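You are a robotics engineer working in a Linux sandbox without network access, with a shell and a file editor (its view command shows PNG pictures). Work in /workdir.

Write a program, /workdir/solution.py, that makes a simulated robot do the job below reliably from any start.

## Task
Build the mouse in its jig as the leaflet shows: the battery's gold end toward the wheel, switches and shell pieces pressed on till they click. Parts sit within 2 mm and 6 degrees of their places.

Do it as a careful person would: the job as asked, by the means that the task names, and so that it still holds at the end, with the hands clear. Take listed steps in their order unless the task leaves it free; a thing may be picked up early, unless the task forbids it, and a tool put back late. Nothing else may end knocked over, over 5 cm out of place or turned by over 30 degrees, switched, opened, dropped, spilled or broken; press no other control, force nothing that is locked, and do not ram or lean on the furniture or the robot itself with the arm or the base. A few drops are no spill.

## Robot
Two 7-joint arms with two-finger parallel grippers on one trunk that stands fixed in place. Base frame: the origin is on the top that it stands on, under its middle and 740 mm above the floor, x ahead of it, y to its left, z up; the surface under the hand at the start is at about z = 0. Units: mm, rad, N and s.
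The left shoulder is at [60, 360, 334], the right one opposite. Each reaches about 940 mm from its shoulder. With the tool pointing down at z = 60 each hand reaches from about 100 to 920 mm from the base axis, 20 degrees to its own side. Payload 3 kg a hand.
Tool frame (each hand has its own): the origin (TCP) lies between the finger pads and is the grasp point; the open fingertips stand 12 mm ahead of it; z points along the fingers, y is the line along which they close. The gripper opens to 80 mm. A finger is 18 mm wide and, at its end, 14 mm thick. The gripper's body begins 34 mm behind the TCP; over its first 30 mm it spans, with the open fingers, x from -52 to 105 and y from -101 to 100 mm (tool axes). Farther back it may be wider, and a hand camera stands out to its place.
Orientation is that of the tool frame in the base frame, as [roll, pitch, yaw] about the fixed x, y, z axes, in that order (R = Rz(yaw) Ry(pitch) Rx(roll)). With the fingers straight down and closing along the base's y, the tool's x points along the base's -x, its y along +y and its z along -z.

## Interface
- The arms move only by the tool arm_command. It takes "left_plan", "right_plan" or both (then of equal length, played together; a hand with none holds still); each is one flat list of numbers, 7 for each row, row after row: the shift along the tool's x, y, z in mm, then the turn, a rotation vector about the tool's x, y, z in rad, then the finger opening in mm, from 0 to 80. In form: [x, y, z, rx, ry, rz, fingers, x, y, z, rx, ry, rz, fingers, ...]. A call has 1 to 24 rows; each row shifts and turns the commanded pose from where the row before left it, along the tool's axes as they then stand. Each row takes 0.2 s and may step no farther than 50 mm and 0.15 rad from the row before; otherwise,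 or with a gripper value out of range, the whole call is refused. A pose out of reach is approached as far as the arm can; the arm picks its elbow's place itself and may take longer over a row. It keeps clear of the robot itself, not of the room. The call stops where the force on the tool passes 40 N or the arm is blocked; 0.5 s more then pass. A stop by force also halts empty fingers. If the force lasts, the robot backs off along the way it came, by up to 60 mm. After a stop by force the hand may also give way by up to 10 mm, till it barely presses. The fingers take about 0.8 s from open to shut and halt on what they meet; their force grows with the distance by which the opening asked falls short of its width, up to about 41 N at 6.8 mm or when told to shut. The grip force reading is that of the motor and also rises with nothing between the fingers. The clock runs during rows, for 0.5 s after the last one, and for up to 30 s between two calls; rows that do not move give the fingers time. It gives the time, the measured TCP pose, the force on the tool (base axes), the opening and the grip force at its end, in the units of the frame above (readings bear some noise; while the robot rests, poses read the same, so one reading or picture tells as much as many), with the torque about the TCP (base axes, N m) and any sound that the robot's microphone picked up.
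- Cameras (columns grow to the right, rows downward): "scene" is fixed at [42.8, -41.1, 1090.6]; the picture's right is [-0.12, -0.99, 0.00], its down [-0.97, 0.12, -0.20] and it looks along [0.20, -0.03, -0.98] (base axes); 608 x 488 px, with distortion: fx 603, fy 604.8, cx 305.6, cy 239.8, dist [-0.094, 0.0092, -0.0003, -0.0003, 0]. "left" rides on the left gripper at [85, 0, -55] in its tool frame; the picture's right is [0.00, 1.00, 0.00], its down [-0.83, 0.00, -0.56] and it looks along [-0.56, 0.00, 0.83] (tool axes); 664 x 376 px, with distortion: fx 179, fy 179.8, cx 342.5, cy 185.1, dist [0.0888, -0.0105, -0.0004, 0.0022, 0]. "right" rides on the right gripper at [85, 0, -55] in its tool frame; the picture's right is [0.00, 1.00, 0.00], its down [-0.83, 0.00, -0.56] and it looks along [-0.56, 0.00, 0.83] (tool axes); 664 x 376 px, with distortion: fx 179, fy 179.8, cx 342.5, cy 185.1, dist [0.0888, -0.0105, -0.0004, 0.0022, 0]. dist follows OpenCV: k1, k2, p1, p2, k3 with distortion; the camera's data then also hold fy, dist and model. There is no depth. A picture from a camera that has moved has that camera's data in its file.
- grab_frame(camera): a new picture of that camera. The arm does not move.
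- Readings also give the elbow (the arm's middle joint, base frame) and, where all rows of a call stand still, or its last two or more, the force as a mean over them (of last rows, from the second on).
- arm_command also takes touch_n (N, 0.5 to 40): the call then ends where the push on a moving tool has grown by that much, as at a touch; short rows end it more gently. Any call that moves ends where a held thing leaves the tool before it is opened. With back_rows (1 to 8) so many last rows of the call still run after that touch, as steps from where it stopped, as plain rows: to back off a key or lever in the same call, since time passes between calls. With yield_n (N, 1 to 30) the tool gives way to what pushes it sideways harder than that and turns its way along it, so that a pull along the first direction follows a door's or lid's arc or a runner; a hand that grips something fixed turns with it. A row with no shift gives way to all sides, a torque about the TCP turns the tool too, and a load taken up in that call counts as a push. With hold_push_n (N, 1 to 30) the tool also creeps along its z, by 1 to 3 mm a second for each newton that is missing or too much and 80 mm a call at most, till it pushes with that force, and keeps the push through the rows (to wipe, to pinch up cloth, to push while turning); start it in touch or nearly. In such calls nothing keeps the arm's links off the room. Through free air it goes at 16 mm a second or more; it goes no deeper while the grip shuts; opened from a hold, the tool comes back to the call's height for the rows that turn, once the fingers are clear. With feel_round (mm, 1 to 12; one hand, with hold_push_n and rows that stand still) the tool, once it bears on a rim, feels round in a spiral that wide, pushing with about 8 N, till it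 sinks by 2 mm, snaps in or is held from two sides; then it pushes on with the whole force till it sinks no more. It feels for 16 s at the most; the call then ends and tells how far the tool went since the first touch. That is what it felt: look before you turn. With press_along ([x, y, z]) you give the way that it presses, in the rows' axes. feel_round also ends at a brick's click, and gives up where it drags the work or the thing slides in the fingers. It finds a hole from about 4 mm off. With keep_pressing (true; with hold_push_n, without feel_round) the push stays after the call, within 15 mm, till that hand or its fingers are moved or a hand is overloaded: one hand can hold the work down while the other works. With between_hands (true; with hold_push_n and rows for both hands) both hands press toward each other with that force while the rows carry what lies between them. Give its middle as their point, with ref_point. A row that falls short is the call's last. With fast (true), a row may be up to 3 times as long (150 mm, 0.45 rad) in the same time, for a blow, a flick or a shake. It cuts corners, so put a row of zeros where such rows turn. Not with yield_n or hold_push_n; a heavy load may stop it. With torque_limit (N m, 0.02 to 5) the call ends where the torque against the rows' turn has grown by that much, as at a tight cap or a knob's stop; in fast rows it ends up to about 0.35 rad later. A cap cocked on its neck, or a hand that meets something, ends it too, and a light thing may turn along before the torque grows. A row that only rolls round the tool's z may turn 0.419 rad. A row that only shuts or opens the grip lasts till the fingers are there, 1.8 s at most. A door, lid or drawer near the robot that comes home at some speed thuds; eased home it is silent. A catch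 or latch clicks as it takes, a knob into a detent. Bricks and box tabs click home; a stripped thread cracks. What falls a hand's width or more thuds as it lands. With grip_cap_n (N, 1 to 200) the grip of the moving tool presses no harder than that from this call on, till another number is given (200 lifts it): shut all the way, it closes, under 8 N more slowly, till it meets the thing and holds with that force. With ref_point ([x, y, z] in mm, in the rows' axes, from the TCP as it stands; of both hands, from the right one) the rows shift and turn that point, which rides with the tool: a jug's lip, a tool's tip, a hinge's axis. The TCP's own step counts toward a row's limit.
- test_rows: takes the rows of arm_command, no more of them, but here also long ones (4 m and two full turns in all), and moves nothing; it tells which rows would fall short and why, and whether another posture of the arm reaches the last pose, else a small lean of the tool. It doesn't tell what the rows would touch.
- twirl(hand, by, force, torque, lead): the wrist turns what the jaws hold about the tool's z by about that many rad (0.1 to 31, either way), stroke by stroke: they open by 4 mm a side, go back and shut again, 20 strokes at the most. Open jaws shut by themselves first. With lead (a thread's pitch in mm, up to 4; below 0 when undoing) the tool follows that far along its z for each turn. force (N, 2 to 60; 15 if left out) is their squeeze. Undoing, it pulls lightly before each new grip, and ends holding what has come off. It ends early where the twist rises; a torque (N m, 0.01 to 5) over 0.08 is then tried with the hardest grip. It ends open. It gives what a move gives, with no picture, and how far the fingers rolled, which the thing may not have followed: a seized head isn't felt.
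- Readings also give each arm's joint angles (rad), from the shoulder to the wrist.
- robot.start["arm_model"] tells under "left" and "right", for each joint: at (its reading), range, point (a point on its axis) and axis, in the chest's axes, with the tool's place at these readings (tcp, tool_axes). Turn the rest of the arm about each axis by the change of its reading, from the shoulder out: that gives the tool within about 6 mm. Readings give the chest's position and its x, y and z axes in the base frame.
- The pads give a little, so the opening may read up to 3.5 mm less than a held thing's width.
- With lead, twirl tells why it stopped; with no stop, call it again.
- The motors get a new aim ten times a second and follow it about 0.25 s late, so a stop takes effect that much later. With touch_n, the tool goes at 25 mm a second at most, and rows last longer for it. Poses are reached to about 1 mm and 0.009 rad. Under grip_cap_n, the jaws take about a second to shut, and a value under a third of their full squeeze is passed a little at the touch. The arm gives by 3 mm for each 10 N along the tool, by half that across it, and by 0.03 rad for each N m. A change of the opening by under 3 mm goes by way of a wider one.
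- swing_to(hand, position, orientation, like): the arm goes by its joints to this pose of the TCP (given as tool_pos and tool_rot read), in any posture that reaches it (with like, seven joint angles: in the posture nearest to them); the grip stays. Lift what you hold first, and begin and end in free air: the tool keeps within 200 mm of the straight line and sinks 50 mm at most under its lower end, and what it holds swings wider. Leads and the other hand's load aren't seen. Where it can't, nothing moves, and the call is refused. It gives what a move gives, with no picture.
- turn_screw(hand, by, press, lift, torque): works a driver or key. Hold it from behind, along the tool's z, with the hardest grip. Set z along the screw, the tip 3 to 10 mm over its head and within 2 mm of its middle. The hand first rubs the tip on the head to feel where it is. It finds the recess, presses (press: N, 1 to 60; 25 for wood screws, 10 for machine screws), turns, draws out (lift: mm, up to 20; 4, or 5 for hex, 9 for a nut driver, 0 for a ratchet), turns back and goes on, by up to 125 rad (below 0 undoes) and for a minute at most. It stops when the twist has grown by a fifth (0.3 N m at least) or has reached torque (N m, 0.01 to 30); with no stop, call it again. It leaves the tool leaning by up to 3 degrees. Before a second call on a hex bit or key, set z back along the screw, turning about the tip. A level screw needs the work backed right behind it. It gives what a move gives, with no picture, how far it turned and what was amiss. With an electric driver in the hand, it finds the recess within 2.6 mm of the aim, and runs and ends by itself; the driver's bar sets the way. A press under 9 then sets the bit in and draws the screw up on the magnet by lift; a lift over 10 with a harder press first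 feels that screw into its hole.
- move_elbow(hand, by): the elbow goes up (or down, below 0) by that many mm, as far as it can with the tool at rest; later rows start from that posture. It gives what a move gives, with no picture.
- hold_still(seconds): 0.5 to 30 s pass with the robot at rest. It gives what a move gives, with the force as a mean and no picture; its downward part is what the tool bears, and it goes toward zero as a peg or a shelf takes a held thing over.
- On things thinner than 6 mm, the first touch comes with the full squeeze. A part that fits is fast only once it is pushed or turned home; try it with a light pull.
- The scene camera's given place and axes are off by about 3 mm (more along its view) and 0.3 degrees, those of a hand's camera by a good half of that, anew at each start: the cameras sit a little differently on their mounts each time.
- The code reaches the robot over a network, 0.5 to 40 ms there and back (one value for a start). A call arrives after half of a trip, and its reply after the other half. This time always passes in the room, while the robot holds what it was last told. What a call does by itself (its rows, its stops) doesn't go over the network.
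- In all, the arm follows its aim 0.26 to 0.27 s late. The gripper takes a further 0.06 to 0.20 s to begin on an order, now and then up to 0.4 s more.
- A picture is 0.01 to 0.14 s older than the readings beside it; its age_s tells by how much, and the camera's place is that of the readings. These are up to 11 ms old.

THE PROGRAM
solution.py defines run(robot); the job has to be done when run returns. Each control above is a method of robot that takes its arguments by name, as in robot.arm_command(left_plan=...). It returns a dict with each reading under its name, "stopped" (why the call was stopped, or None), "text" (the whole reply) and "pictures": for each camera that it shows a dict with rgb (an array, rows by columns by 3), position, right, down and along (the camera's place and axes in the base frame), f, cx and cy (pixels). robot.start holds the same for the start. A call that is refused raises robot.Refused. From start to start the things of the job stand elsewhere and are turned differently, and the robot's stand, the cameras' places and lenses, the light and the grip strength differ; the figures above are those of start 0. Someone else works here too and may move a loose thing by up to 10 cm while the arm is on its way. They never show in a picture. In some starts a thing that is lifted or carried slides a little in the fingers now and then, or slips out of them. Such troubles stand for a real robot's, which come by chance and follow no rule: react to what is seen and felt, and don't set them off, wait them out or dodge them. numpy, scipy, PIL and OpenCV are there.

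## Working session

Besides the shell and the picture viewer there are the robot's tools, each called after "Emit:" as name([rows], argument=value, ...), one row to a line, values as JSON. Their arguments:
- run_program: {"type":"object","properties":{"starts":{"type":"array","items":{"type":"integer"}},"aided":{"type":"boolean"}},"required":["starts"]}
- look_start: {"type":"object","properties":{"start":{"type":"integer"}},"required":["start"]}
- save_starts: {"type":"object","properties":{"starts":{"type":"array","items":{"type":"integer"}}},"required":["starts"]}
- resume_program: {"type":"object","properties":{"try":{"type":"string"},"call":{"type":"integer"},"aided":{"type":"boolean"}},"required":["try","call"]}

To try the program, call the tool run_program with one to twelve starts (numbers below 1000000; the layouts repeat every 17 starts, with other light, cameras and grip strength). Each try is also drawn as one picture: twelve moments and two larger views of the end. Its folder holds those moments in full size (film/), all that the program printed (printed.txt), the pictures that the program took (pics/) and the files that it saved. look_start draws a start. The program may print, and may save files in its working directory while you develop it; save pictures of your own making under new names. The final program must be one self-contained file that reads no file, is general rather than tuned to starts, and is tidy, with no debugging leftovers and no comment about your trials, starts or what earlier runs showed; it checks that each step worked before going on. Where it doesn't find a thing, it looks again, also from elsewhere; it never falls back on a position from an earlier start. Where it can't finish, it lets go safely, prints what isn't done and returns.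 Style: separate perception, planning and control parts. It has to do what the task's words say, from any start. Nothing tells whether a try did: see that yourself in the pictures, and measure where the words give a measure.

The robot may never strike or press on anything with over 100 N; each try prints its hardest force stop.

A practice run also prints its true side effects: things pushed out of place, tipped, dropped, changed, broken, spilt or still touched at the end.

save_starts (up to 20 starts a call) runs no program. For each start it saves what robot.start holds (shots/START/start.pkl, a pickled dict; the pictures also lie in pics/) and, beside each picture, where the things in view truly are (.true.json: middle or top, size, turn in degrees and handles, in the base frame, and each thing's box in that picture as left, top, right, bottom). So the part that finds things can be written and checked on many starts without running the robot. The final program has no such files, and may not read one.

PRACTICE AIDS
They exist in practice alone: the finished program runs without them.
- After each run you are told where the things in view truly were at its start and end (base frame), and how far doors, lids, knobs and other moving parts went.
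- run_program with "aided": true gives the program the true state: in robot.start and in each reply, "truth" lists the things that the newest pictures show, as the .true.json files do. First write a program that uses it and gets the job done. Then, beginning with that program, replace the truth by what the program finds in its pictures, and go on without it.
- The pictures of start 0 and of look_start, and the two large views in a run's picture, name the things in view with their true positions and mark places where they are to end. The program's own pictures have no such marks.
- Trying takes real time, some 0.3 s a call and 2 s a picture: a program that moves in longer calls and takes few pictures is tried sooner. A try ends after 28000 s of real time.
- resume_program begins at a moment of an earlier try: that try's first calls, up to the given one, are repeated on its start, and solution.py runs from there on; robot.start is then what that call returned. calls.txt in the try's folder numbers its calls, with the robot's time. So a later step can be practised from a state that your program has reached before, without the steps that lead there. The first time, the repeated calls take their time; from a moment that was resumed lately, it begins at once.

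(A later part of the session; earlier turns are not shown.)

```bash
cd /workdir && cat src/60_arm.py src/61_scout.py
```

```text
# =============================================================================
# CONTROL: moving the arms
# =============================================================================

GRIP = 25.0
EMPTY = 0.3


class Setback(Exception):
    """A step did not work; it may be tried again."""


class Defeat(Exception):
    """There is no use in trying again."""


def needed(plan, complaint):
    if plan is None:
        raise Setback(complaint)
    return plan


class Arm:
    """One arm with its gripper and camera."""

    def __init__(self, robot, side, readings, room):
        self.robot, self.side, self.readings = robot, side, readings
        self.kin = Kinematics(readings["arm_model"][side], np.array(readings["chest position"]))
        self.reach = Reach(self.kin, room)
        self.other = None
        self.aim = self.pose
        self.opening = min(80.0, self.width)
        self.camera = HandCamera()
        self.held = self.lost_at = None
        self.clicked = False
        self.bumps = 0

    def read(self, name):
        return np.array(self.readings[f"{self.side}_{name}"], float)

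    @property
    def pose(self):
        return pose(Rotation.from_euler("xyz", self.read("tool_rot")).as_matrix(), self.read("tool_pos"))

    @property
    def joints(self):
        return self.read("joint angles")

    @property
    def width(self):
        return float(self.read("grip_width"))

    @property
    def force(self):
        return self.read("contact_force")

    @property
    def balls(self):
        return self.kin.balls(self.joints)[0]

    def call(self, control, **arguments):
        reply = getattr(self.robot, control)(**arguments)
        self.readings.update(reply)
        self.clicked |= any(sound in str(reply.get("heard")) for sound in ("snap", "click"))
        stopped = reply["stopped"] or ""
        self.bumps += any(word in stopped for word in ("passed its limit", "blocked"))
        if self.bumps > 4:
            self.bumps = 0
            raise Defeat(f"the {self.side} arm keeps meeting things")
        for arm in (self, self.other):
            if arm.held and (arm.width < EMPTY or arm is self and "left the tool" in stopped):
                arm.held, arm.lost_at, self.aim = None, arm.pose[:3, 3], self.pose
                raise Setback("it slipped out of the fingers")
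        return reply

    def rows(self, targets, step):
        rows, at = [], self.aim
        for target in targets:
            shift = target[:3, 3] - at[:3, 3]
            twist = turn_vector(at[:3, :3].T @ target[:3, :3])
            count = int(max(np.linalg.norm(shift) / step, np.linalg.norm(twist) / 0.14)) + 1
            for i in range(count):
                axes = at[:3, :3] @ turn(twist * i / count)
                rows.append([*(axes.T @ shift / count), *(twist / count), self.opening])
            at = target
        return rows

    def move(self, *targets, step=45.0, rest=0, **options):
        """Goes straight through the targets and returns why it stopped early, or None."""
        rows = self.rows(targets, step) + [[0] * 6 + [self.opening]] * rest
        self.aim = targets[-1].copy() if targets else self.aim
        for first in range(0, len(rows), 24):
            plan = [float(v) for row in rows[first:first + 24] for v in row]
            reply = self.call("arm_command", **{f"{self.side}_plan": plan}, **options)
            stopped = reply["stopped"] or ("out of reach" if "out of reach" in reply["text"] else None)
            if stopped or "hold_push_n" in options or "yield_n" in options:
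                self.aim = self.pose
            if stopped:
                return stopped
        return None

    def travel(self, *targets, **options):
        stopped = self.move(*targets, **options)
        if stopped:
            self.reach.refused.append(self.joints)
            raise Setback(f"the {self.side} arm stopped on its way: {stopped}")

    def set_fingers(self, opening, force=None):
        self.opening = float(np.clip(opening, 0, 80))
        self.move(rest=2, **({"grip_cap_n": force} if force else {}))

    def release(self):
        self.held = None
        self.set_fingers(self.width + RELEASE + 1)

    def swing_straight(self, joints, target):
        """Goes by the joints to a posture; where that is refused, the tool traces the same way."""
        try:
            reply = self.call("swing_to", hand=self.side, position=target[:3, 3].tolist(), like=joints.tolist(),
                              orientation=Rotation.from_matrix(target[:3, :3]).as_euler("xyz").tolist())
        except self.robot.Refused:
            between = np.linspace(self.joints, joints, 3 + int(np.abs(joints - self.joints).max() / 0.12))[1:-1]
            self.reach.refused.append(joints)
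            self.travel(*self.kin.forward(between)[0], target, rest=1)
            self.reach.refused.pop()
            return
        self.aim = self.pose if reply["stopped"] else target.copy()
        if reply["stopped"]:
            self.reach.refused.append(joints)
            raise Setback(f"the {self.side} arm stopped in a swing: {reply['stopped']}")

    def swing(self, joints, target):
        """Goes by the joints to a posture, round whatever is in the way."""
        way = self.reach.way(self.joints, joints, self.other.balls)
        if way is None:
            self.reach.refused.append(joints)
            raise Setback(f"the {self.side} arm finds no free way")
        for via in way[:-1]:
            self.swing_straight(via, self.kin.forward(via)[0][0])
        self.swing_straight(joints, target)

    def park(self):
        """Waits beside the work board, out of the other arm's way."""
        target = pose(DOWN, self.kin.shoulder * (1, 1, 0) + (320, np.sign(self.kin.shoulder[1]) * 110, 470))
        if separation(self.pose, target)[0] > 20:
            self.swing(self.reach.postures([[target]])[0][0, 0], target)

    def follow(self, approach, stages=None):
        self.swing(approach.postures[0], approach.path[0])
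        if approach.path[1:stages]:
            self.travel(*approach.path[1:stages], rest=1)

    def glide(self, target):
        """Goes a short way by the joints, which ends more exactly than a straight move."""
        self.swing_straight(self.kin.solve(target, [self.joints], 8, relax=False)[0][0], target)

    def shot(self):
        data = self.robot.grab_frame(camera=self.side)["pictures"][self.side]
        hands = {arm.side: (arm.width, arm.pose) for arm in (self, self.other)}
        return {**data, "side": self.side, "tool": self.pose, "hands": hands}

    def picture(self):
        return self.camera.picture(self.shot())
# =============================================================================
# CONTROL: looking for things
# =============================================================================

CLOSE = 105.0
FAR = 180.0
# The hand's heading and lean, and where the jig then lies in the tool frame.
CALIBRATION_VIEWS = ((0.3, -0.3, ((55, 100, 79), (95, 0, 79), (55, -100, 79))),
                     (-1.3, 0, ((0, 0, 79), (50, 0, 137), (20, 60, 97))),
                     (-2.8, -0.3, ((55, 100, 79), (95, 0, 79), (55, -100, 79), (20, 0, 79))))


def from_above(directions):
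    return 4 * (1 - directions[:, 2])


class Scout:
    """Carries the hands' cameras about and keeps the bench up to date."""

    def __init__(self, robot, arms, bench, planner):
        self.robot, self.arms, self.bench, self.planner = robot, arms, bench, planner
        self.last_seen = None
        self.mouse_pictures = []

    def clear_view(self):
        for arm in self.arms:
            high = raised(pose(DOWN, arm.pose[:3, 3]), 340)
            arm.move(high, shifted(high, X * min(450 - high[0, 3], 0)))
        for arm in sorted(self.arms, key=lambda arm: -arm.pose[1, 3] * np.sign(arm.kin.shoulder[1])):
            arm.park()

    def overviews(self):
        """Pictures of the whole table: from the scene camera, then from each hand held high."""
        data = self.robot.grab_frame(camera="scene")["pictures"]["scene"]
        yield Picture(data, stated_pose(data))
        for arm in self.arms:
            arm.travel(pose(turn(Y * 0.4) @ DOWN, arm.aim[:3, 3] * (0.95, 0.25, 0.75)))
            picture = arm.picture()
            arm.park()
            yield picture

    def find_board(self):
        """Finds the jig, and by its pins the true places of the hands' cameras."""
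        self.clear_view()
        self.bench.set_jig(needed(next((jig for jig in map(find_jig, self.overviews()) if jig is not None), None),
                                  "the jig was not found"))
        self.bench.set_jig(needed(find_jig(self.look(self.bench.jig[:3, 3], from_above, 200)), "the jig was not found"))
        for arm in self.arms:
            arm.other.park()
            if self.calibrate(arm) < 15:
                raise Setback("the jig's pins were not found")

    def calibrate(self, arm):
        shots, side = [], np.sign(arm.kin.shoulder[1])
        for heading, lean, places in CALIBRATION_VIEWS:
            rotation = turn(Z * side * heading) @ turn(Y * lean) @ DOWN
            tools = np.array([raised(pose(rotation, self.bench.jig[:3, 3] - rotation @ place), 85) for place in places])
            for tool in tools[self.planner.hand_clearance(tools) > 10]:
                approach = cheapest(self.planner.approaches(arm, [[tool]], [0], arm.other.balls))
                if approach:
                    arm.follow(approach)
                    shots.append(arm.shot())
        jig, sightings = arm.camera.calibrate(shots, self.bench.jig)
        self.bench.set_jig(jig)
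        print('  calibrated', arm.side, sightings, pstr(jig), pstr(arm.camera.error))
        return sightings

    def look(self, target, merit, distance):
        for attempt in range(4):
            approach = self.planner.viewpoint(target, distance, merit)
            try:
                if approach:
                    approach.arm.other.park()
                    approach.arm.follow(approach)
                    return approach.arm.picture()
            except Setback as e:
                print('  !!', e, approach.postures)
                approach.arm.move(shifted(approach.arm.aim, 30 * Z))
        raise Setback("no camera can be brought there")

    def look_aside(self, target, pictures, marks=None, without=()):
        """A close picture at a clear angle to the others, from where the marks are not hidden."""
        marks = np.r_[target[:2], self.bench.level(target) + 2][None] if marks is None else marks

        def cost(directions):
            angles = np.arccos(np.clip(directions @ unit([p.pose[:3, 3] - target for p in pictures]).T, -1, 1))
            return 3 * np.square(angles - 1).sum(1) + 1.5 * self.bench.hiding(marks, directions, without)

        return self.look(target, cost, CLOSE)

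    def look_twice(self, find, target):
        above = self.look(target, from_above, CLOSE)
        return [above, self.look_aside(target, [above], find.marks, [find])]

    def examine(self, place, sought=None):
        """Looks closely at a place and notes the parts that lie there."""
        pictures = [self.look(place, from_above, CLOSE)]
        ground, kinds = GroundMap(pictures[0], self.bench), dict.fromkeys(step.kind for step in self.bench.unfitted())
        for spot in itertools.islice(iter(lambda: ground.spot_at(place), None), 3):
            find = None
            for count, any_way in ((2, False), (3, False), (3, True))[:3 if spot.weight > 35 else 1]:
                if len(pictures) < count:
                    pictures.append(self.look_aside(place, pictures))
                find = max(ground.identify(spot, pictures, kinds, sought, any_way), find if any_way else None, key=merit)
                if find and find.quality > 0.72:
                    break
            print('  examined', LOG.n, place.round(), round(spot.weight), len(pictures), any_way, find and (find.kind.name, find.centre.round(1), round(float(find.quality), 2)))
            if find is None:
                break
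            find.sure = np.linalg.norm(find.centre - place) < 20
            self.bench.loose.append(find)
        return ground

    def search(self, sought, half_width, reach=np.inf):
        """Looks over the table, from where a part was last seen outward, for one kind or else for all that is missing."""
        def wanted():
            return [sought] * (not self.known(sought)) if sought else self.bench.missing()

        hunt = Hunt(self.bench, self.last_seen * (1, 1, 0), half_width, reach)
        while wanted() and len(hunt.examined) < 30:
            (promise, place), target = hunt.best_lead(wanted()), hunt.next_target()
            if target is None and (place is None or np.isfinite(reach) and promise < 0.8):
                return
            try:
                if promise > 1.2 or target is None:
                    hunt.examined.append(place)
                    hunt.add(self.examine(place, sought), place)
                else:
                    hunt.give_up(target)
                    hunt.add(GroundMap(self.look(target, from_above, FAR), self.bench), target)
            except Setback as reason:
                print('  !! search', reason)
                continue

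    def survey(self):
        """Finds all the parts. The wheel comes in a stand, where it is looked at when its turn comes."""
        self.bench.loose = [Find(WHEEL, self.bench.jig @ WHEEL_STAND)]
        self.last_seen = self.bench.jig[:3, 3]
        self.search(None, 390)

    def review(self, find):
        """Measures a loose part anew, and forgets it if it is no longer there."""
        fresh = find_near(find.kind, self.look_twice(find, find.centre), find.pose, self.bench.scenery([find]),
                          reach=(5, 5, 0), sway=(0, 0, 0.3), leeway=RESTING)
        print('  review', LOG.n, dstr(fresh.pose, find.pose, find.kind.shape.centre), round(fresh.quality, 2))
        self.forget(find)
        fresh.sure, fresh.steady = True, mismatch(find.kind, fresh.pose, find.pose) < 1.5
        fresh.misses = find.misses * fresh.steady
        if fresh.misses > 1:
            self.bench.phantoms.append(fresh)
        elif fresh.quality > (0.4 if fresh.steady else np.clip(0.8 * find.quality, 0.4, 0.6)):
            self.bench.loose.append(fresh)

    def forget(self, find):
        self.bench.loose.remove(find)
        self.last_seen = find.centre

    def known(self, kind):
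        return [find for find in self.bench.loose if find.kind is kind]

    def locate(self, kind):
        """A loose part of this kind, seen from close by."""
        searches = [lambda: self.search(kind, 560, 120), lambda: self.search_mouse(kind), lambda: self.search(kind, 390),
                    self.doubt_all, lambda: self.search(kind, 560)]
        while not self.known(kind) or not self.known(kind)[-1].sure:
            if self.known(kind):
                self.review(self.known(kind)[-1])
            elif searches:
                searches.pop(0)()
            else:
                raise Defeat("it was not found")
        return self.known(kind)[-1]

    def doubt_all(self):
        """Forgets what may have been taken for something else."""
        self.bench.loose = [find for find in self.bench.loose if find.kind not in (LENS, WEIGHT, NOSE)]
        self.bench.phantoms = []

    def search_mouse(self, kind):
        """Looks for a part that has fallen onto the mouse."""
        middle = apply(self.bench.base, DECK * Z)
        pictures = [self.look(middle, from_above, CLOSE)]
        places = [place for place in apply(self.bench.base, lattice(20, 30, 60, 0)) if has_colours(pictures[0], place + DECK * Z, kind)]
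        finds = []
        for place in sorted(places, key=lambda place: np.linalg.norm(place - self.last_seen)):
            while len(pictures) < 3:
                pictures.append(self.look_aside(middle, pictures, middle[None] + 20 * Z))
            guesses = [find_lying(kind, pictures, place + height * Z, 14, self.bench.things(), True) for height in (4, 15)]
            finds += filter(self.bench.is_possible, guesses)
            print('  in mouse', LOG.n, [(apply(inverse(self.bench.base), f.centre).round(), round(float(f.quality), 2), f in finds) for f in guesses])
            if any(find.quality > 0.8 for find in finds):
                break
        find = max((find for find in finds if find.quality > 0.5), key=merit, default=None)
        if find:
            find.sure = True
            self.bench.loose.append(find)

    def checks(self, step):
        """Finds the mouse, which has some play in the jig, and the newest part in it: from two sides, then from four."""
        part = Find(step.kind, self.bench.goal(step))
        target = (part.centre + self.bench.base[:3, 3]) / 2
        pictures = self.mouse_pictures = self.look_twice(part, target)
        for count in (2, 4):
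            while len(pictures) < count:
                pictures.append(self.look_aside(target, pictures, part.marks))
            others = [(HOLDERS, self.bench.jig), (step.kind.shape, part.pose)]
            mouse = find_near(self.bench.mouse(), pictures, self.bench.base, others, reach=(3, 3, 0), sway=(0, 0, 0.031),
                              leeway=(1, 1, 0.01, 1e-4, 1e-4, 0.03), fine=True)
            self.bench.move_base(mouse.pose)
            find = find_near(step.kind, pictures, self.bench.goal(step), self.bench.things())
            print('  base', LOG.n, pstr(inverse(self.bench.jig) @ mouse.pose), round(mouse.quality, 2), 'placed', dstr(inverse(mouse.pose) @ find.pose, inverse(mouse.pose) @ self.bench.goal(step), step.kind.shape.centre), round(find.quality, 2), truly(find))
            yield find

    def displaced(self):
        """The steps whose parts lie loosely in the mouse and, by the last check's pictures, are no longer in place."""
        steps = []
        for step, part in self.bench.fitted.items():
            if step.kind in (WHEEL, BATTERY, WEIGHT):
                things = self.bench.things([part])
                directions = unit([picture.pose[:3, 3] - part.centre for picture in self.mouse_pictures])
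                if self.bench.hiding(part.marks, directions, [part]).min() < 0.5:
                    find = find_near(step.kind, self.mouse_pictures, part.pose, things, reach=(1, 1, 0), sway=(0, 0, 0), leeway=RESTING)
                    print('   still', step.kind.name, round(find.quality, 2), dstr(find.pose, part.pose))
                    steps += [step] * bool(find.quality < 0.4 or np.linalg.norm(find.centre - part.centre) > 1.5)
        return steps
```

```bash
cd /workdir && cat src/40_kin.py src/42_grasp.py
```

```text
# =============================================================================
# PLANNING: postures of the arms and ways between them
# =============================================================================

HAND_BALLS = np.array([(0, y, -66, 40) for y in (-72, -36, 0, 36, 72)]
                      + [(85, 0, -55, 24), (50, 0, -70, 15), (-38, 0, -58, 25), (0, -40, -15, 22), (0, 40, -15, 22),
                         (0, 0, -125, 58), (0, 0, -175, 55), (0, 0, -215, 55)], float)
WRIST_BALLS = 3
EASY_RANGE = np.array([(-2.2, 2.2), (-1.1, 1.6), (-1.25, 1.25), (0.6, 3), (-2.5, 2.5), (-0.35, 3), (-4, 4)])
LOOSE_TOP = 48.0
SELF_MARGIN = 28.0


class Kinematics:
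    """One arm as a chain of joints; all methods take many postures at once."""

    def __init__(self, model, chest):
        self.rest = np.array(model["at"])
        self.low, self.high = np.clip(np.array(model["range"]) + (0.04, -0.04), *EASY_RANGE.T[..., None]).T
        self.points = np.array(model["point"]) + chest
        self.axes = unit(model["axis"])
        self.tool = pose(np.array(model["tool_axes"]).T, np.array(model["tcp"]) + chest)
        self.cross = np.array([np.cross(np.eye(3), a) for a in self.axes])
        self.shoulder = self.points[0]
        self.radii = np.r_[HAND_BALLS[:, 3], 72, 62, 62, 80, 72, 68, 68]

    def forward(self, joints):
        """Tool poses, and the points and directions of the joints' axes."""
        joints = np.atleast_2d(joints)
        frame = np.tile(np.eye(4), (len(joints), 1, 1))
        points, axes = [], []
        for i, angle in enumerate((joints - self.rest).T):
            points.append(frame[:, :3, :3] @ self.points[i] + frame[:, :3, 3])
            axes.append(frame[:, :3, :3] @ self.axes[i])
            step = np.tile(np.eye(4), (len(joints), 1, 1))
            angle, k = angle[:, None, None], self.cross[i]
            step[:, :3, :3] += np.sin(angle) * k + (1 - np.cos(angle)) * (k @ k)
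            step[:, :3, 3] = self.points[i] - step[:, :3, :3] @ self.points[i]
            frame = frame @ step
        return frame @ self.tool, np.stack(points, 1), np.stack(axes, 1)

    def margin(self, joints):
        return np.minimum(joints - self.low, self.high - joints)

    def solve(self, targets, seeds, rounds=45, relax=True):
        """Joint angles for the target poses, and which of them are reached."""
        joints = np.array(seeds, float)
        targets = np.broadcast_to(targets, (len(joints), 4, 4))
        for step in range(rounds + 1):
            tool, points, axes = self.forward(joints)
            miss = np.c_[(targets[:, :3, 3] - tool[:, :3, 3]) / 300,
                         turn_vector(targets[:, :3, :3] @ tool[:, :3, :3].transpose(0, 2, 1))]
            if step == rounds:
                break
            jacobian = np.concatenate([np.cross(axes, tool[:, None, :3, 3] - points) / 300, axes], 2)
            ease = np.clip(self.margin(joints) / 0.25, 0.08, 1)[..., None] * jacobian
            undo = ease @ np.linalg.inv(jacobian.transpose(0, 2, 1) @ ease + 3e-4 * np.eye(6))
            drift = np.zeros_like(joints)
            if relax and step < rounds - 8:
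                drift = 0.25 * (np.exp((self.low - joints) / 0.25) - np.exp((joints - self.high) / 0.25))
                drift[:, 2] -= 0.04 * joints[:, 2]
            rest = miss - np.einsum("nj,njk->nk", drift, jacobian)
            change = drift + np.einsum("njk,nk->nj", undo, rest)
            change *= np.minimum(1, 0.45 / np.maximum(np.abs(change).max(1, keepdims=True), 1e-9))
            joints = np.clip(joints + change, self.low + 0.02, self.high - 0.02)
        return joints, np.linalg.norm(miss, axis=1) < 1.5e-3

    def seeds(self, target):
        """Postures with the elbow up from which to look for a way to the target."""
        reach = target[:3, 3] - 200 * target[:3, 2] - self.shoulder
        bearing = np.arctan2(reach[1], reach[0]) * self.axes[0, 2]
        return np.array([(bearing, -0.2, 0, 2.4, forearm, 0.9, roll)
                         for forearm, roll in ((0, -2.7), (0, -0.8), (0, 1.1), (1.5, -2.2), (1.5, 0.6),
                                               (-1.5, -2.2), (-1.5, 0.6))])

    def balls(self, joints):
        """Centres of balls that cover the hand, the wrist, the forearm and the upper arm."""
        tool, points, _ = self.forward(joints)
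        hand = apply_each(tool, HAND_BALLS[:, :3])
        shoulder, upper, elbow, wrist = (points[:, i] for i in (1, 2, 3, 4))
        links = [wrist, 0.7 * wrist + 0.3 * elbow, 0.35 * wrist + 0.65 * elbow, elbow,
                 0.85 * upper + 0.15 * shoulder, 0.55 * upper + 0.45 * shoulder, 0.25 * upper + 0.75 * shoulder]
        return np.concatenate([hand, np.stack(links, 1)], 1)

    def strain(self, joints):
        return np.exp(-self.margin(joints) / 0.15).sum(-1) + 0.3 * np.abs(joints[..., 2]) + 0.08 * joints[..., 4] ** 2


class Room:
    """What stands fixed: the walls, the rack, the trunk, the arms' feet and the leaflet behind the work board."""

    def __init__(self, shoulders):
        self.shoulders = shoulders
        self.leaflet_foot = None

    def distance(self, points):
        drum = np.maximum(np.hypot(points[..., 0], points[..., 1]) - 55, points[..., 2] - 95)
        gaps = [drum, box_distance(points, (-110, -28, 86), (82, 28, 116)),
                segment_distance(points, (0, 0, 110), (-230, 0, 900)) - 28]
        if self.leaflet_foot is None:
            gaps.append(np.maximum(points[..., 2] - LEAFLET_TOP, 450 - points[..., 0]))
        else:
            x, y, z = np.moveaxis(apply(inverse(self.leaflet_foot), points), -1, 0)
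            gaps += [np.maximum.reduce([0.566 * z - 0.824 * x, z - LEAFLET_TOP, np.abs(y) - 265]), 190 - x, 635 - np.abs(y)]
        for shoulder in self.shoulders:
            x, y, z = np.moveaxis(points - shoulder * (1, 1, 0), -1, 0)
            y, taper = np.abs(y), 0.2 * np.clip(z - 14, 0, 170)
            foot = np.maximum.reduce([y - 95 + taper, 0.66 * x + 0.75 * y - 76 + taper / 2, x - 72, -160 - x, z - 145])
            gaps += [foot - SELF_MARGIN, segment_distance(points, shoulder * (1, 1, 0), shoulder) - 60 - SELF_MARGIN]
        return np.minimum.reduce(gaps)


class Reach:
    """Chooses postures for an arm, and ways between postures, that touch nothing."""

    def __init__(self, kinematics, room):
        self.kin, self.room = kinematics, room
        self.random = np.random.default_rng(0)
        self.refused = []

    def fixed_gap(self, balls, hand):
        """The least gap that an arm's balls, or the first of them, leave to the room and to the other arm's column.

        With `hand`, the hand too must stay clear of the room and above all loose parts.
        """
        number = np.arange(balls.shape[1])
        radii, in_hand, top = self.kin.radii[number], number < len(HAND_BALLS) - WRIST_BALLS, self.kin.shoulder * (1, -1, 1)
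        column = segment_distance(balls, top * (1, 1, 0), top) - np.where(in_hand, 96, 146)
        room = np.where((hand | ~in_hand) & (number < len(self.kin.radii) - 2), self.room.distance(balls), np.inf)
        ground = np.where(hand | (number >= len(HAND_BALLS) - 1), balls[..., 2] - LOOSE_TOP, np.inf)
        return (np.minimum.reduce([column, room, ground]) - radii).min(1)

    def clearance(self, joints, others=None, hand=True):
        """The least gap to what is fixed and to the other arm's balls."""
        balls, first = self.kin.balls(joints), 0 if hand else len(HAND_BALLS) - WRIST_BALLS
        gap = self.fixed_gap(balls, hand)
        if others is not None:
            between = np.linalg.norm(balls[:, :, None] - others, axis=-1) - self.kin.radii[:, None] - self.kin.radii
            gap = np.minimum(gap, between[:, first:].min((1, 2)))
        return gap

    def awkwardness(self, tools):
        """A quick guess at the cost of tool poses; infinite for most of those that the arm cannot take."""
        balls = apply_each(tools, HAND_BALLS[:, :3])
        folded = ramp(np.linalg.norm(balls[:, -1] - self.kin.shoulder, axis=1), 310, 200)
        return np.where((self.fixed_gap(balls, False) > 3) & (folded < 1), 2 * folded, np.inf)

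    def postures(self, chains, others=None, near=None):
        """For each chain of nearby tool poses, the easiest postures along it and their strain (inf: none)."""
        chains = np.array(chains)
        seeds = np.array([self.kin.seeds(chain[0]) for chain in chains])
        count = seeds.shape[1]
        joints, track, cost = seeds.reshape(-1, 7), [], 0
        for i in range(chains.shape[1]):
            joints, reached = self.kin.solve(np.repeat(chains[:, i], count, 0), joints, 12 if i else 45, relax=not i)
            gap = self.clearance(joints, others, hand=False)
            fine = reached & (gap > 3)
            if i:
                fine &= np.abs(joints - track[-1]).max(1) < 1.0
            cost = np.maximum(cost, np.where(fine, self.kin.strain(joints) + np.exp(-np.maximum(gap, 0) / 15), np.inf))
            track.append(joints)
        for refused in self.refused:
            cost = cost + 4 * np.exp(-np.square(np.stack(track) - refused) @ (2, 2, 2, 2, 1, 1, 0.2)).max(0)
        if near is not None:
            cost = cost + 0.02 * np.abs(joints - near).sum(1)
        best = cost.reshape(-1, count).argmin(1) + count * np.arange(len(chains))
        return np.stack(track, 1)[best], cost[best]

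    def way_is_free(self, a, b, others):
        share = np.linspace(0, 1, 25)
        joints = a + share[:, None] * (b - a)
        gaps = self.clearance(joints, others)
        needed = np.minimum(20, np.minimum(gaps[0] + 40 * share, gaps[-1] + 40 * (1 - share)) - 3)
        tool = self.kin.forward(joints)[0][:, :3, 3]
        return bool((gaps >= needed).all() and tool[:, 2].min() > 0.88 * min(tool[0, 2], tool[-1, 2])
                    and segment_distance(tool, tool[0], tool[-1] + 1e-3).max() < 170)

    def way(self, a, b, others):
        """Postures to swing through on a short free way, ending with b, or None."""
        if self.way_is_free(a, b, others):
            return [b]
        spread = np.linspace(0.03, 0.7, 400)[:, None]
        vias = a + self.random.uniform(0.1, 0.9, spread.shape) * (b - a) + self.random.normal(0, spread, (len(spread), 7))
        vias[:, 1] -= self.random.uniform(0, 0.6, len(vias))
        vias = np.clip(vias, self.kin.low + 0.1, self.kin.high - 0.1)
        vias = vias[self.clearance(vias, others) > 20]
        tools = self.kin.forward(np.r_[[a, b], vias])[0][:, :3, 3]
        detours = sum(np.linalg.norm(tools[2:] - tools[i], axis=1) + 60 * np.abs(vias - end).max(1) for i, end in enumerate((a, b)))
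        ends = [], []
        for via in vias[np.argsort(detours + tools[2:, 2])]:
            free = self.way_is_free(a, via, others), self.way_is_free(via, b, others)
            if all(free):
                return [via, b]
            if any(free):
                ends[free[1]].append(via)
        for first, second in itertools.product(ends[0][:40:3], ends[1][:40:3]):
            if self.way_is_free(first, second, others):
                return [first, second, b]
        return None
@dataclass
class Grasps:
    """Tool poses in a part's frame, with the part's width between the pads and a cost for each."""
    poses: np.ndarray
    widths: np.ndarray
    costs: np.ndarray

    def __getitem__(self, chosen):
        return Grasps(self.poses[chosen], self.widths[chosen], self.costs[chosen])


@functools.cache
def grasps_of(kind):
    found = []
    for point, span, cost, swing in map(astuple, kind.holds):
        axes = tool_axes(np.cross(span, np.cross(span, Z)), span)
        local = apply(inverse(pose(axes, point)), kind.shape.skin)
        reach = np.linalg.norm(span) / 2 + 1.5
        core = local[(np.hypot(local[:, 0], local[:, 2]) < max(2 + reach / 6, np.hypot(local[:, 0], local[:, 2]).min() + 1)) & (np.abs(local[:, 1]) < reach), 1]
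        width, middle = np.ptp(core), (core.min() + core.max()) / 2
        local[:, 1] -= middle
        angles = np.arange(-11, 13) * np.pi / 12
        for angle, depth, aside in itertools.product(angles[np.abs(angles) <= swing], (0, 4, 8, 9.6), (0, -5.5, 5.5)):
            offset = pose(turn(Y * angle)) @ pose(None, (-aside, 0, -depth))
            x, y, z = apply(inverse(offset), local).T
            beyond = np.abs(y) - width / 2
            if ((np.abs(x) < 9.7) & (z < TIP + 1.4) & (beyond > 0.9) & (beyond < 19)).any() or z.min() < -30:
                continue
            on_pad = (np.abs(x) < 8.5) & (z < TIP) & (z > -5) & (np.abs(beyond) < 0.8)
            patches = [np.c_[x, z][on_pad & (side * y > 0)] for side in (-1, 1)]
            if min(map(len, patches)) == 0:
                continue
            spread = max(np.sqrt(patch.var(0).sum()) for patch in patches)
            bite = min(TIP - patch[:, 1].min() for patch in patches)
            price = cost + 1.5 / (1 + spread) + 1.5 * np.exp(-bite / 2.5) + 0.04 * abs(aside)
            found += [(pose(axes, point + axes[:, 1] * middle) @ offset @ flip, width, price) for flip in spins(Z, 2)]
    return Grasps(*map(np.array, zip(*found)))


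def makeshift_grasps(find, tools):
    """Centres the fingers on whatever lies between them at these poses: the poses that would hold it, widths and costs."""
    points, found = np.float32(apply(find.pose, thinned(find.kind.shape.skin, max(1, find.kind.shape.radius / 18)))).T, []
    for batch in np.array_split(tools, 1 + len(tools) // 200):
        back = np.float32(np.linalg.inv(batch))
        x, y, z = (back[:, :3, :3] @ points + back[:, :3, 3:]).transpose(1, 0, 2)

        def span(values, chosen):
            return np.where(chosen, values, 999).min(1), np.where(chosen, values, -999).max(1)

        inset = np.where(z > -6, np.minimum(9 - np.abs(x), TIP - z), -9)
        (low, high), inner, outer = (span(y, inset > margin) for margin in (0, 2, -1.5))
        width, sides = high - low, [(inset > 0) & (np.abs(y - side[:, None]) < 0.7) for side in (low, high)]
        apart = [np.maximum(np.maximum(a[0] - b[1], b[0] - a[1]), 0) for a, b in ([span(v, side) for side in sides] for v in (x, z))]
        skew, wedge = np.hypot(*apart) / np.maximum(width + 4, 1), (np.ptp(outer, axis=0) - width) / 3
        bite = inset.max(1)
        costs = 3 * skew + 3 * wedge + 3 * np.exp(-np.maximum(bite, 0) / 2.5)
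        batch = batch.copy()
        batch[:, :3, 3] += batch[:, :3, 1] * (low + high)[:, None] / 2
        fine = (inner[1] - inner[0] > 1.6) & (width < 68) & (skew < 0.5) & (wedge < 0.5)
        found.append((batch[fine], width[fine], costs[fine]))
    return Grasps(*map(np.concatenate, zip(*found)))


def thinned(points, spacing):
    return points[np.unique(np.round(points / spacing), axis=0, return_index=True)[1]]


def gaps_to_boxes(x, y, z, boxes):
    """For each row of points, the least distance to any of the boxes, down to -1 inside them."""
    least = np.inf
    for middle, half in zip(np.float32(boxes.mean(1)), np.float32(np.ptp(boxes, axis=1) / 2 - 1)):
        squares = sum(np.square(np.maximum(np.abs(v - m) - h, 0)) for v, m, h in zip((x, y, z), middle, half))
        least = np.minimum(least, squares.min(1, initial=1e6))
    return np.sqrt(least) - 1


def gaps_to_points(tools, openings, points, fingers):
    """For each tool pose, how far its fingers, or else its body, stay from the points."""
    gaps, points = [np.zeros(0)], np.float32(points).T
    for first in range(0, len(tools), 32):
        batch = np.float32(np.linalg.inv(tools[first:first + 32]))
        x, y, z = (batch[:, :3, :3] @ points + batch[:, :3, 3:]).transpose(1, 0, 2)
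        if fingers:
            y = np.abs(y) - np.float32(openings[first:first + 32, None] / 2)
        gaps.append(gaps_to_boxes(x, y, z, FINGER_BOXES if fingers else BODY_BOXES))
    return np.concatenate(gaps)


def gaps_between_hands(relative, opening, other_opening):
    """For each pose of the other tool in this tool's frame, the gap between the hands' fingers and between the rest."""
    theirs = relative[:, :3, :3].transpose(0, 2, 1)
    mine = np.broadcast_to(np.eye(3), theirs.shape)
    axes = np.concatenate([mine, theirs, unit(np.cross(mine[:, :, None], theirs[:, None]).reshape(-1, 9, 3) + 1e-6)], 1)
    local = axes @ relative[:, :3, :3]
    a, b = hand_boxes(opening), hand_boxes(other_opening)
    middles = np.float32(axes @ a.mean(1).T)[..., None], np.float32(local @ b.mean(1).T + axes @ relative[:, :3, 3:])[:, :, None]
    halves = np.float32(np.abs(axes) @ np.ptp(a, axis=1).T)[..., None], np.float32(np.abs(local) @ np.ptp(b, axis=1).T)[:, :, None]
    gaps = (np.abs(middles[0] - middles[1]) - halves[0] / 2 - halves[1] / 2).max(1)
    count = 2 * len(FINGER_BOXES)
    return gaps[:, :count, :count].min((1, 2)), np.minimum(gaps[:, count:].min((1, 2)), gaps[:, :, count:].min((1, 2)))


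def crowding(finger_gaps, body_gaps):
    """The cost of passing near things; infinite where there is no room."""
    cost = 2 * np.exp(-np.maximum(finger_gaps, 0) / 0.8) + 2 * np.exp(-np.maximum(body_gaps, 0) / 4)
    return np.where((finger_gaps > 0.4) & (body_gaps > 2), cost, np.inf)


class Bench:
    """What is known to stand on the table."""

    def __init__(self, room):
        self.room = room
        self.jig = self.base = None
        self.loose = []
        self.fitted = {}
        self.phantoms = []

    def set_jig(self, jig):
        self.jig = self.base = jig
        self.room.leaflet_foot = jig @ LEAFLET_FOOT

    def goal(self, step, height=0.0):
        """The pose of a part at its place, or above it. What stands on the circuit board follows that board."""
        frame = self.base
        if step.place[2] > DECK + PLATE - 0.1 and STEPS[1] in self.fitted:
            board = self.fitted[STEPS[1]].pose
            frame = pose(tool_axes(Z, board[:3, 1]), (*board[:2, 3], frame[2, 3]))
        return frame @ pose(None, step.place + height * Z)

    def things(self, without=()):
        parts = [(find.kind.shape, find.pose) for find in [*self.loose, *self.fitted.values()] if find not in without]
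        return [(BASE.shape, self.base), (HOLDERS, self.jig)] + parts

    def scenery(self, without=()):
        return self.things(without) + [(BOARD_RIM, self.jig)]

    def mouse(self):
        """The base with the parts in it, as one rigid thing."""
        members = [(BASE.shape, self.base)] + [(find.kind.shape, find.pose) for find in self.fitted.values()]
        solids = [(apply(inverse(self.base) @ at, shape.vertices), shape.triangles, shape.colours) for shape, at in members]
        return Kind("mouse", BASE.clarity, Shape(solids), [])

    def move_base(self, base):
        for find in self.fitted.values():
            find.pose = base @ inverse(self.base) @ find.pose
        self.base = base

    def unfitted(self):
        return [step for step in STEPS if step not in self.fitted]

    def missing(self):
        """The kinds of which fewer have been found than are still needed."""
        return [kind for kind in KINDS
                if sum(step.kind is kind for step in self.unfitted()) > sum(find.kind is kind for find in self.loose)]

    def hiding(self, targets, directions, without=()):
        """For each direction, the share of the targets that known things hide from there."""
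        rays = targets[:, None, None] + directions[:, None] * np.arange(4, 70, 2)[:, None]
        skins = cKDTree(np.concatenate([apply(at, shape.skin) for shape, at in self.things(without)]))
        return ((skins.query(rays, distance_upper_bound=1.3)[0] < 1.3) | (self.ground_gap(rays) < 0)).any(2).mean(0)

    def is_possible(self, find):
        """Whether a part could be there: not inside another one, nor where the fingers have found nothing."""
        skins = cKDTree(np.concatenate([apply(at, shape.skin) for shape, at in self.things([find])]))
        touching = skins.query(apply(find.pose, find.kind.shape.skin), distance_upper_bound=1)[0] < 0.8
        return touching.mean() < 0.3 and not any(
            other.kind is find.kind and np.linalg.norm(other.centre - find.centre) < 5 for other in self.phantoms)

    def level(self, points):
        """The height of the board or the table under the points."""
        local = apply(inverse(self.jig), points)[..., :2]
        return self.jig[2, 3] + np.where(box_distance(local, BOARD_LOW[:2], BOARD_HIGH[:2]) < 0, 0, BOARD_LOW[2])

    def free_spot(self):
        """A place on the board, handy for both arms and far from everything."""
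        spots = apply(self.jig, lattice(10, 190, 70, 0) + (0, 70, 0))
        taken = cKDTree(np.concatenate([apply(at, shape.vertices) for shape, at in self.things()]))
        return spots[(np.minimum(taken.query(spots)[0], 60) - 0.1 * np.linalg.norm(spots - (340, 0, 0), axis=1)).argmax()]

    def ground_gap(self, points):
        local = apply(inverse(self.jig), points)
        return np.minimum.reduce([box_distance(local, BOARD_LOW, BOARD_HIGH), local[..., 2] - BOARD_LOW[2],
                                  self.room.distance(points)])

    def way_is_clear(self, *tools):
        """Whether the hand's body passes the room and the ground along straight ways through these poses of one attitude."""
        tools = np.concatenate([np.linspace(a, b, 2 + int(separation(a, b)[0] / 12)) for a, b in zip(tools, tools[1:])])
        near = (self.room.distance(apply_each(tools, HAND_BALLS[:, :3])) - HAND_BALLS[:, 3]).min(1) < 35
        return bool(self.ground_gap(apply(tools[0], BODY_SKIN)).min() > 1.5
                    and all(self.room.distance(apply(tool, BODY_SKIN)).min() > 3 for tool in tools[near]))

    def finger_height(self, tools, openings):
        marks = FINGER_MARKS + np.sign(FINGER_MARKS) * Y * np.reshape(openings, (-1, 1, 1)) / 2
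        return self.ground_gap(apply_each(tools, marks)).min(1)

    def crowding(self, tools, openings, without=(), slack=0.0):
        """The cost of having a hand at each of these poses, which lie near one another. Fingers may brush the ground."""
        openings = np.broadcast_to(openings, len(tools))
        gaps = np.full((2, len(tools)), -1.0)
        alive = np.flatnonzero(tools[:, 2, 2] < -0.3)
        gaps[0, alive] = self.finger_height(tools[alive], openings[alive]) + 1.0
        alive = alive[gaps[0, alive] > 0]
        gaps[1, alive] = self.ground_gap(apply_each(tools[alive], BODY_MARKS)).min(1)
        alive = alive[gaps[1, alive] > 0]
        if len(alive):
            points = np.concatenate([apply(at, shape.skin) for shape, at in self.scenery(without)])
            points = points[(np.abs(points - tools[alive[0], :3, 3]) < 200).all(1)]
            distances = cKDTree(tools[alive, :3, 3]).query(points)[0]
            near = points[distances < openings.max() / 2 + 36]
            gaps[0, alive] = np.minimum(gaps[0, alive], gaps_to_points(tools[alive], openings[alive], near, True))
            alive = alive[gaps[0, alive] > -slack]
            far = thinned(points[distances < 160], 4)
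            gaps[1, alive] = np.minimum(gaps[1, alive], gaps_to_points(tools[alive], None, far, False) - 2)
        return crowding(gaps[0] + slack, gaps[1])
```

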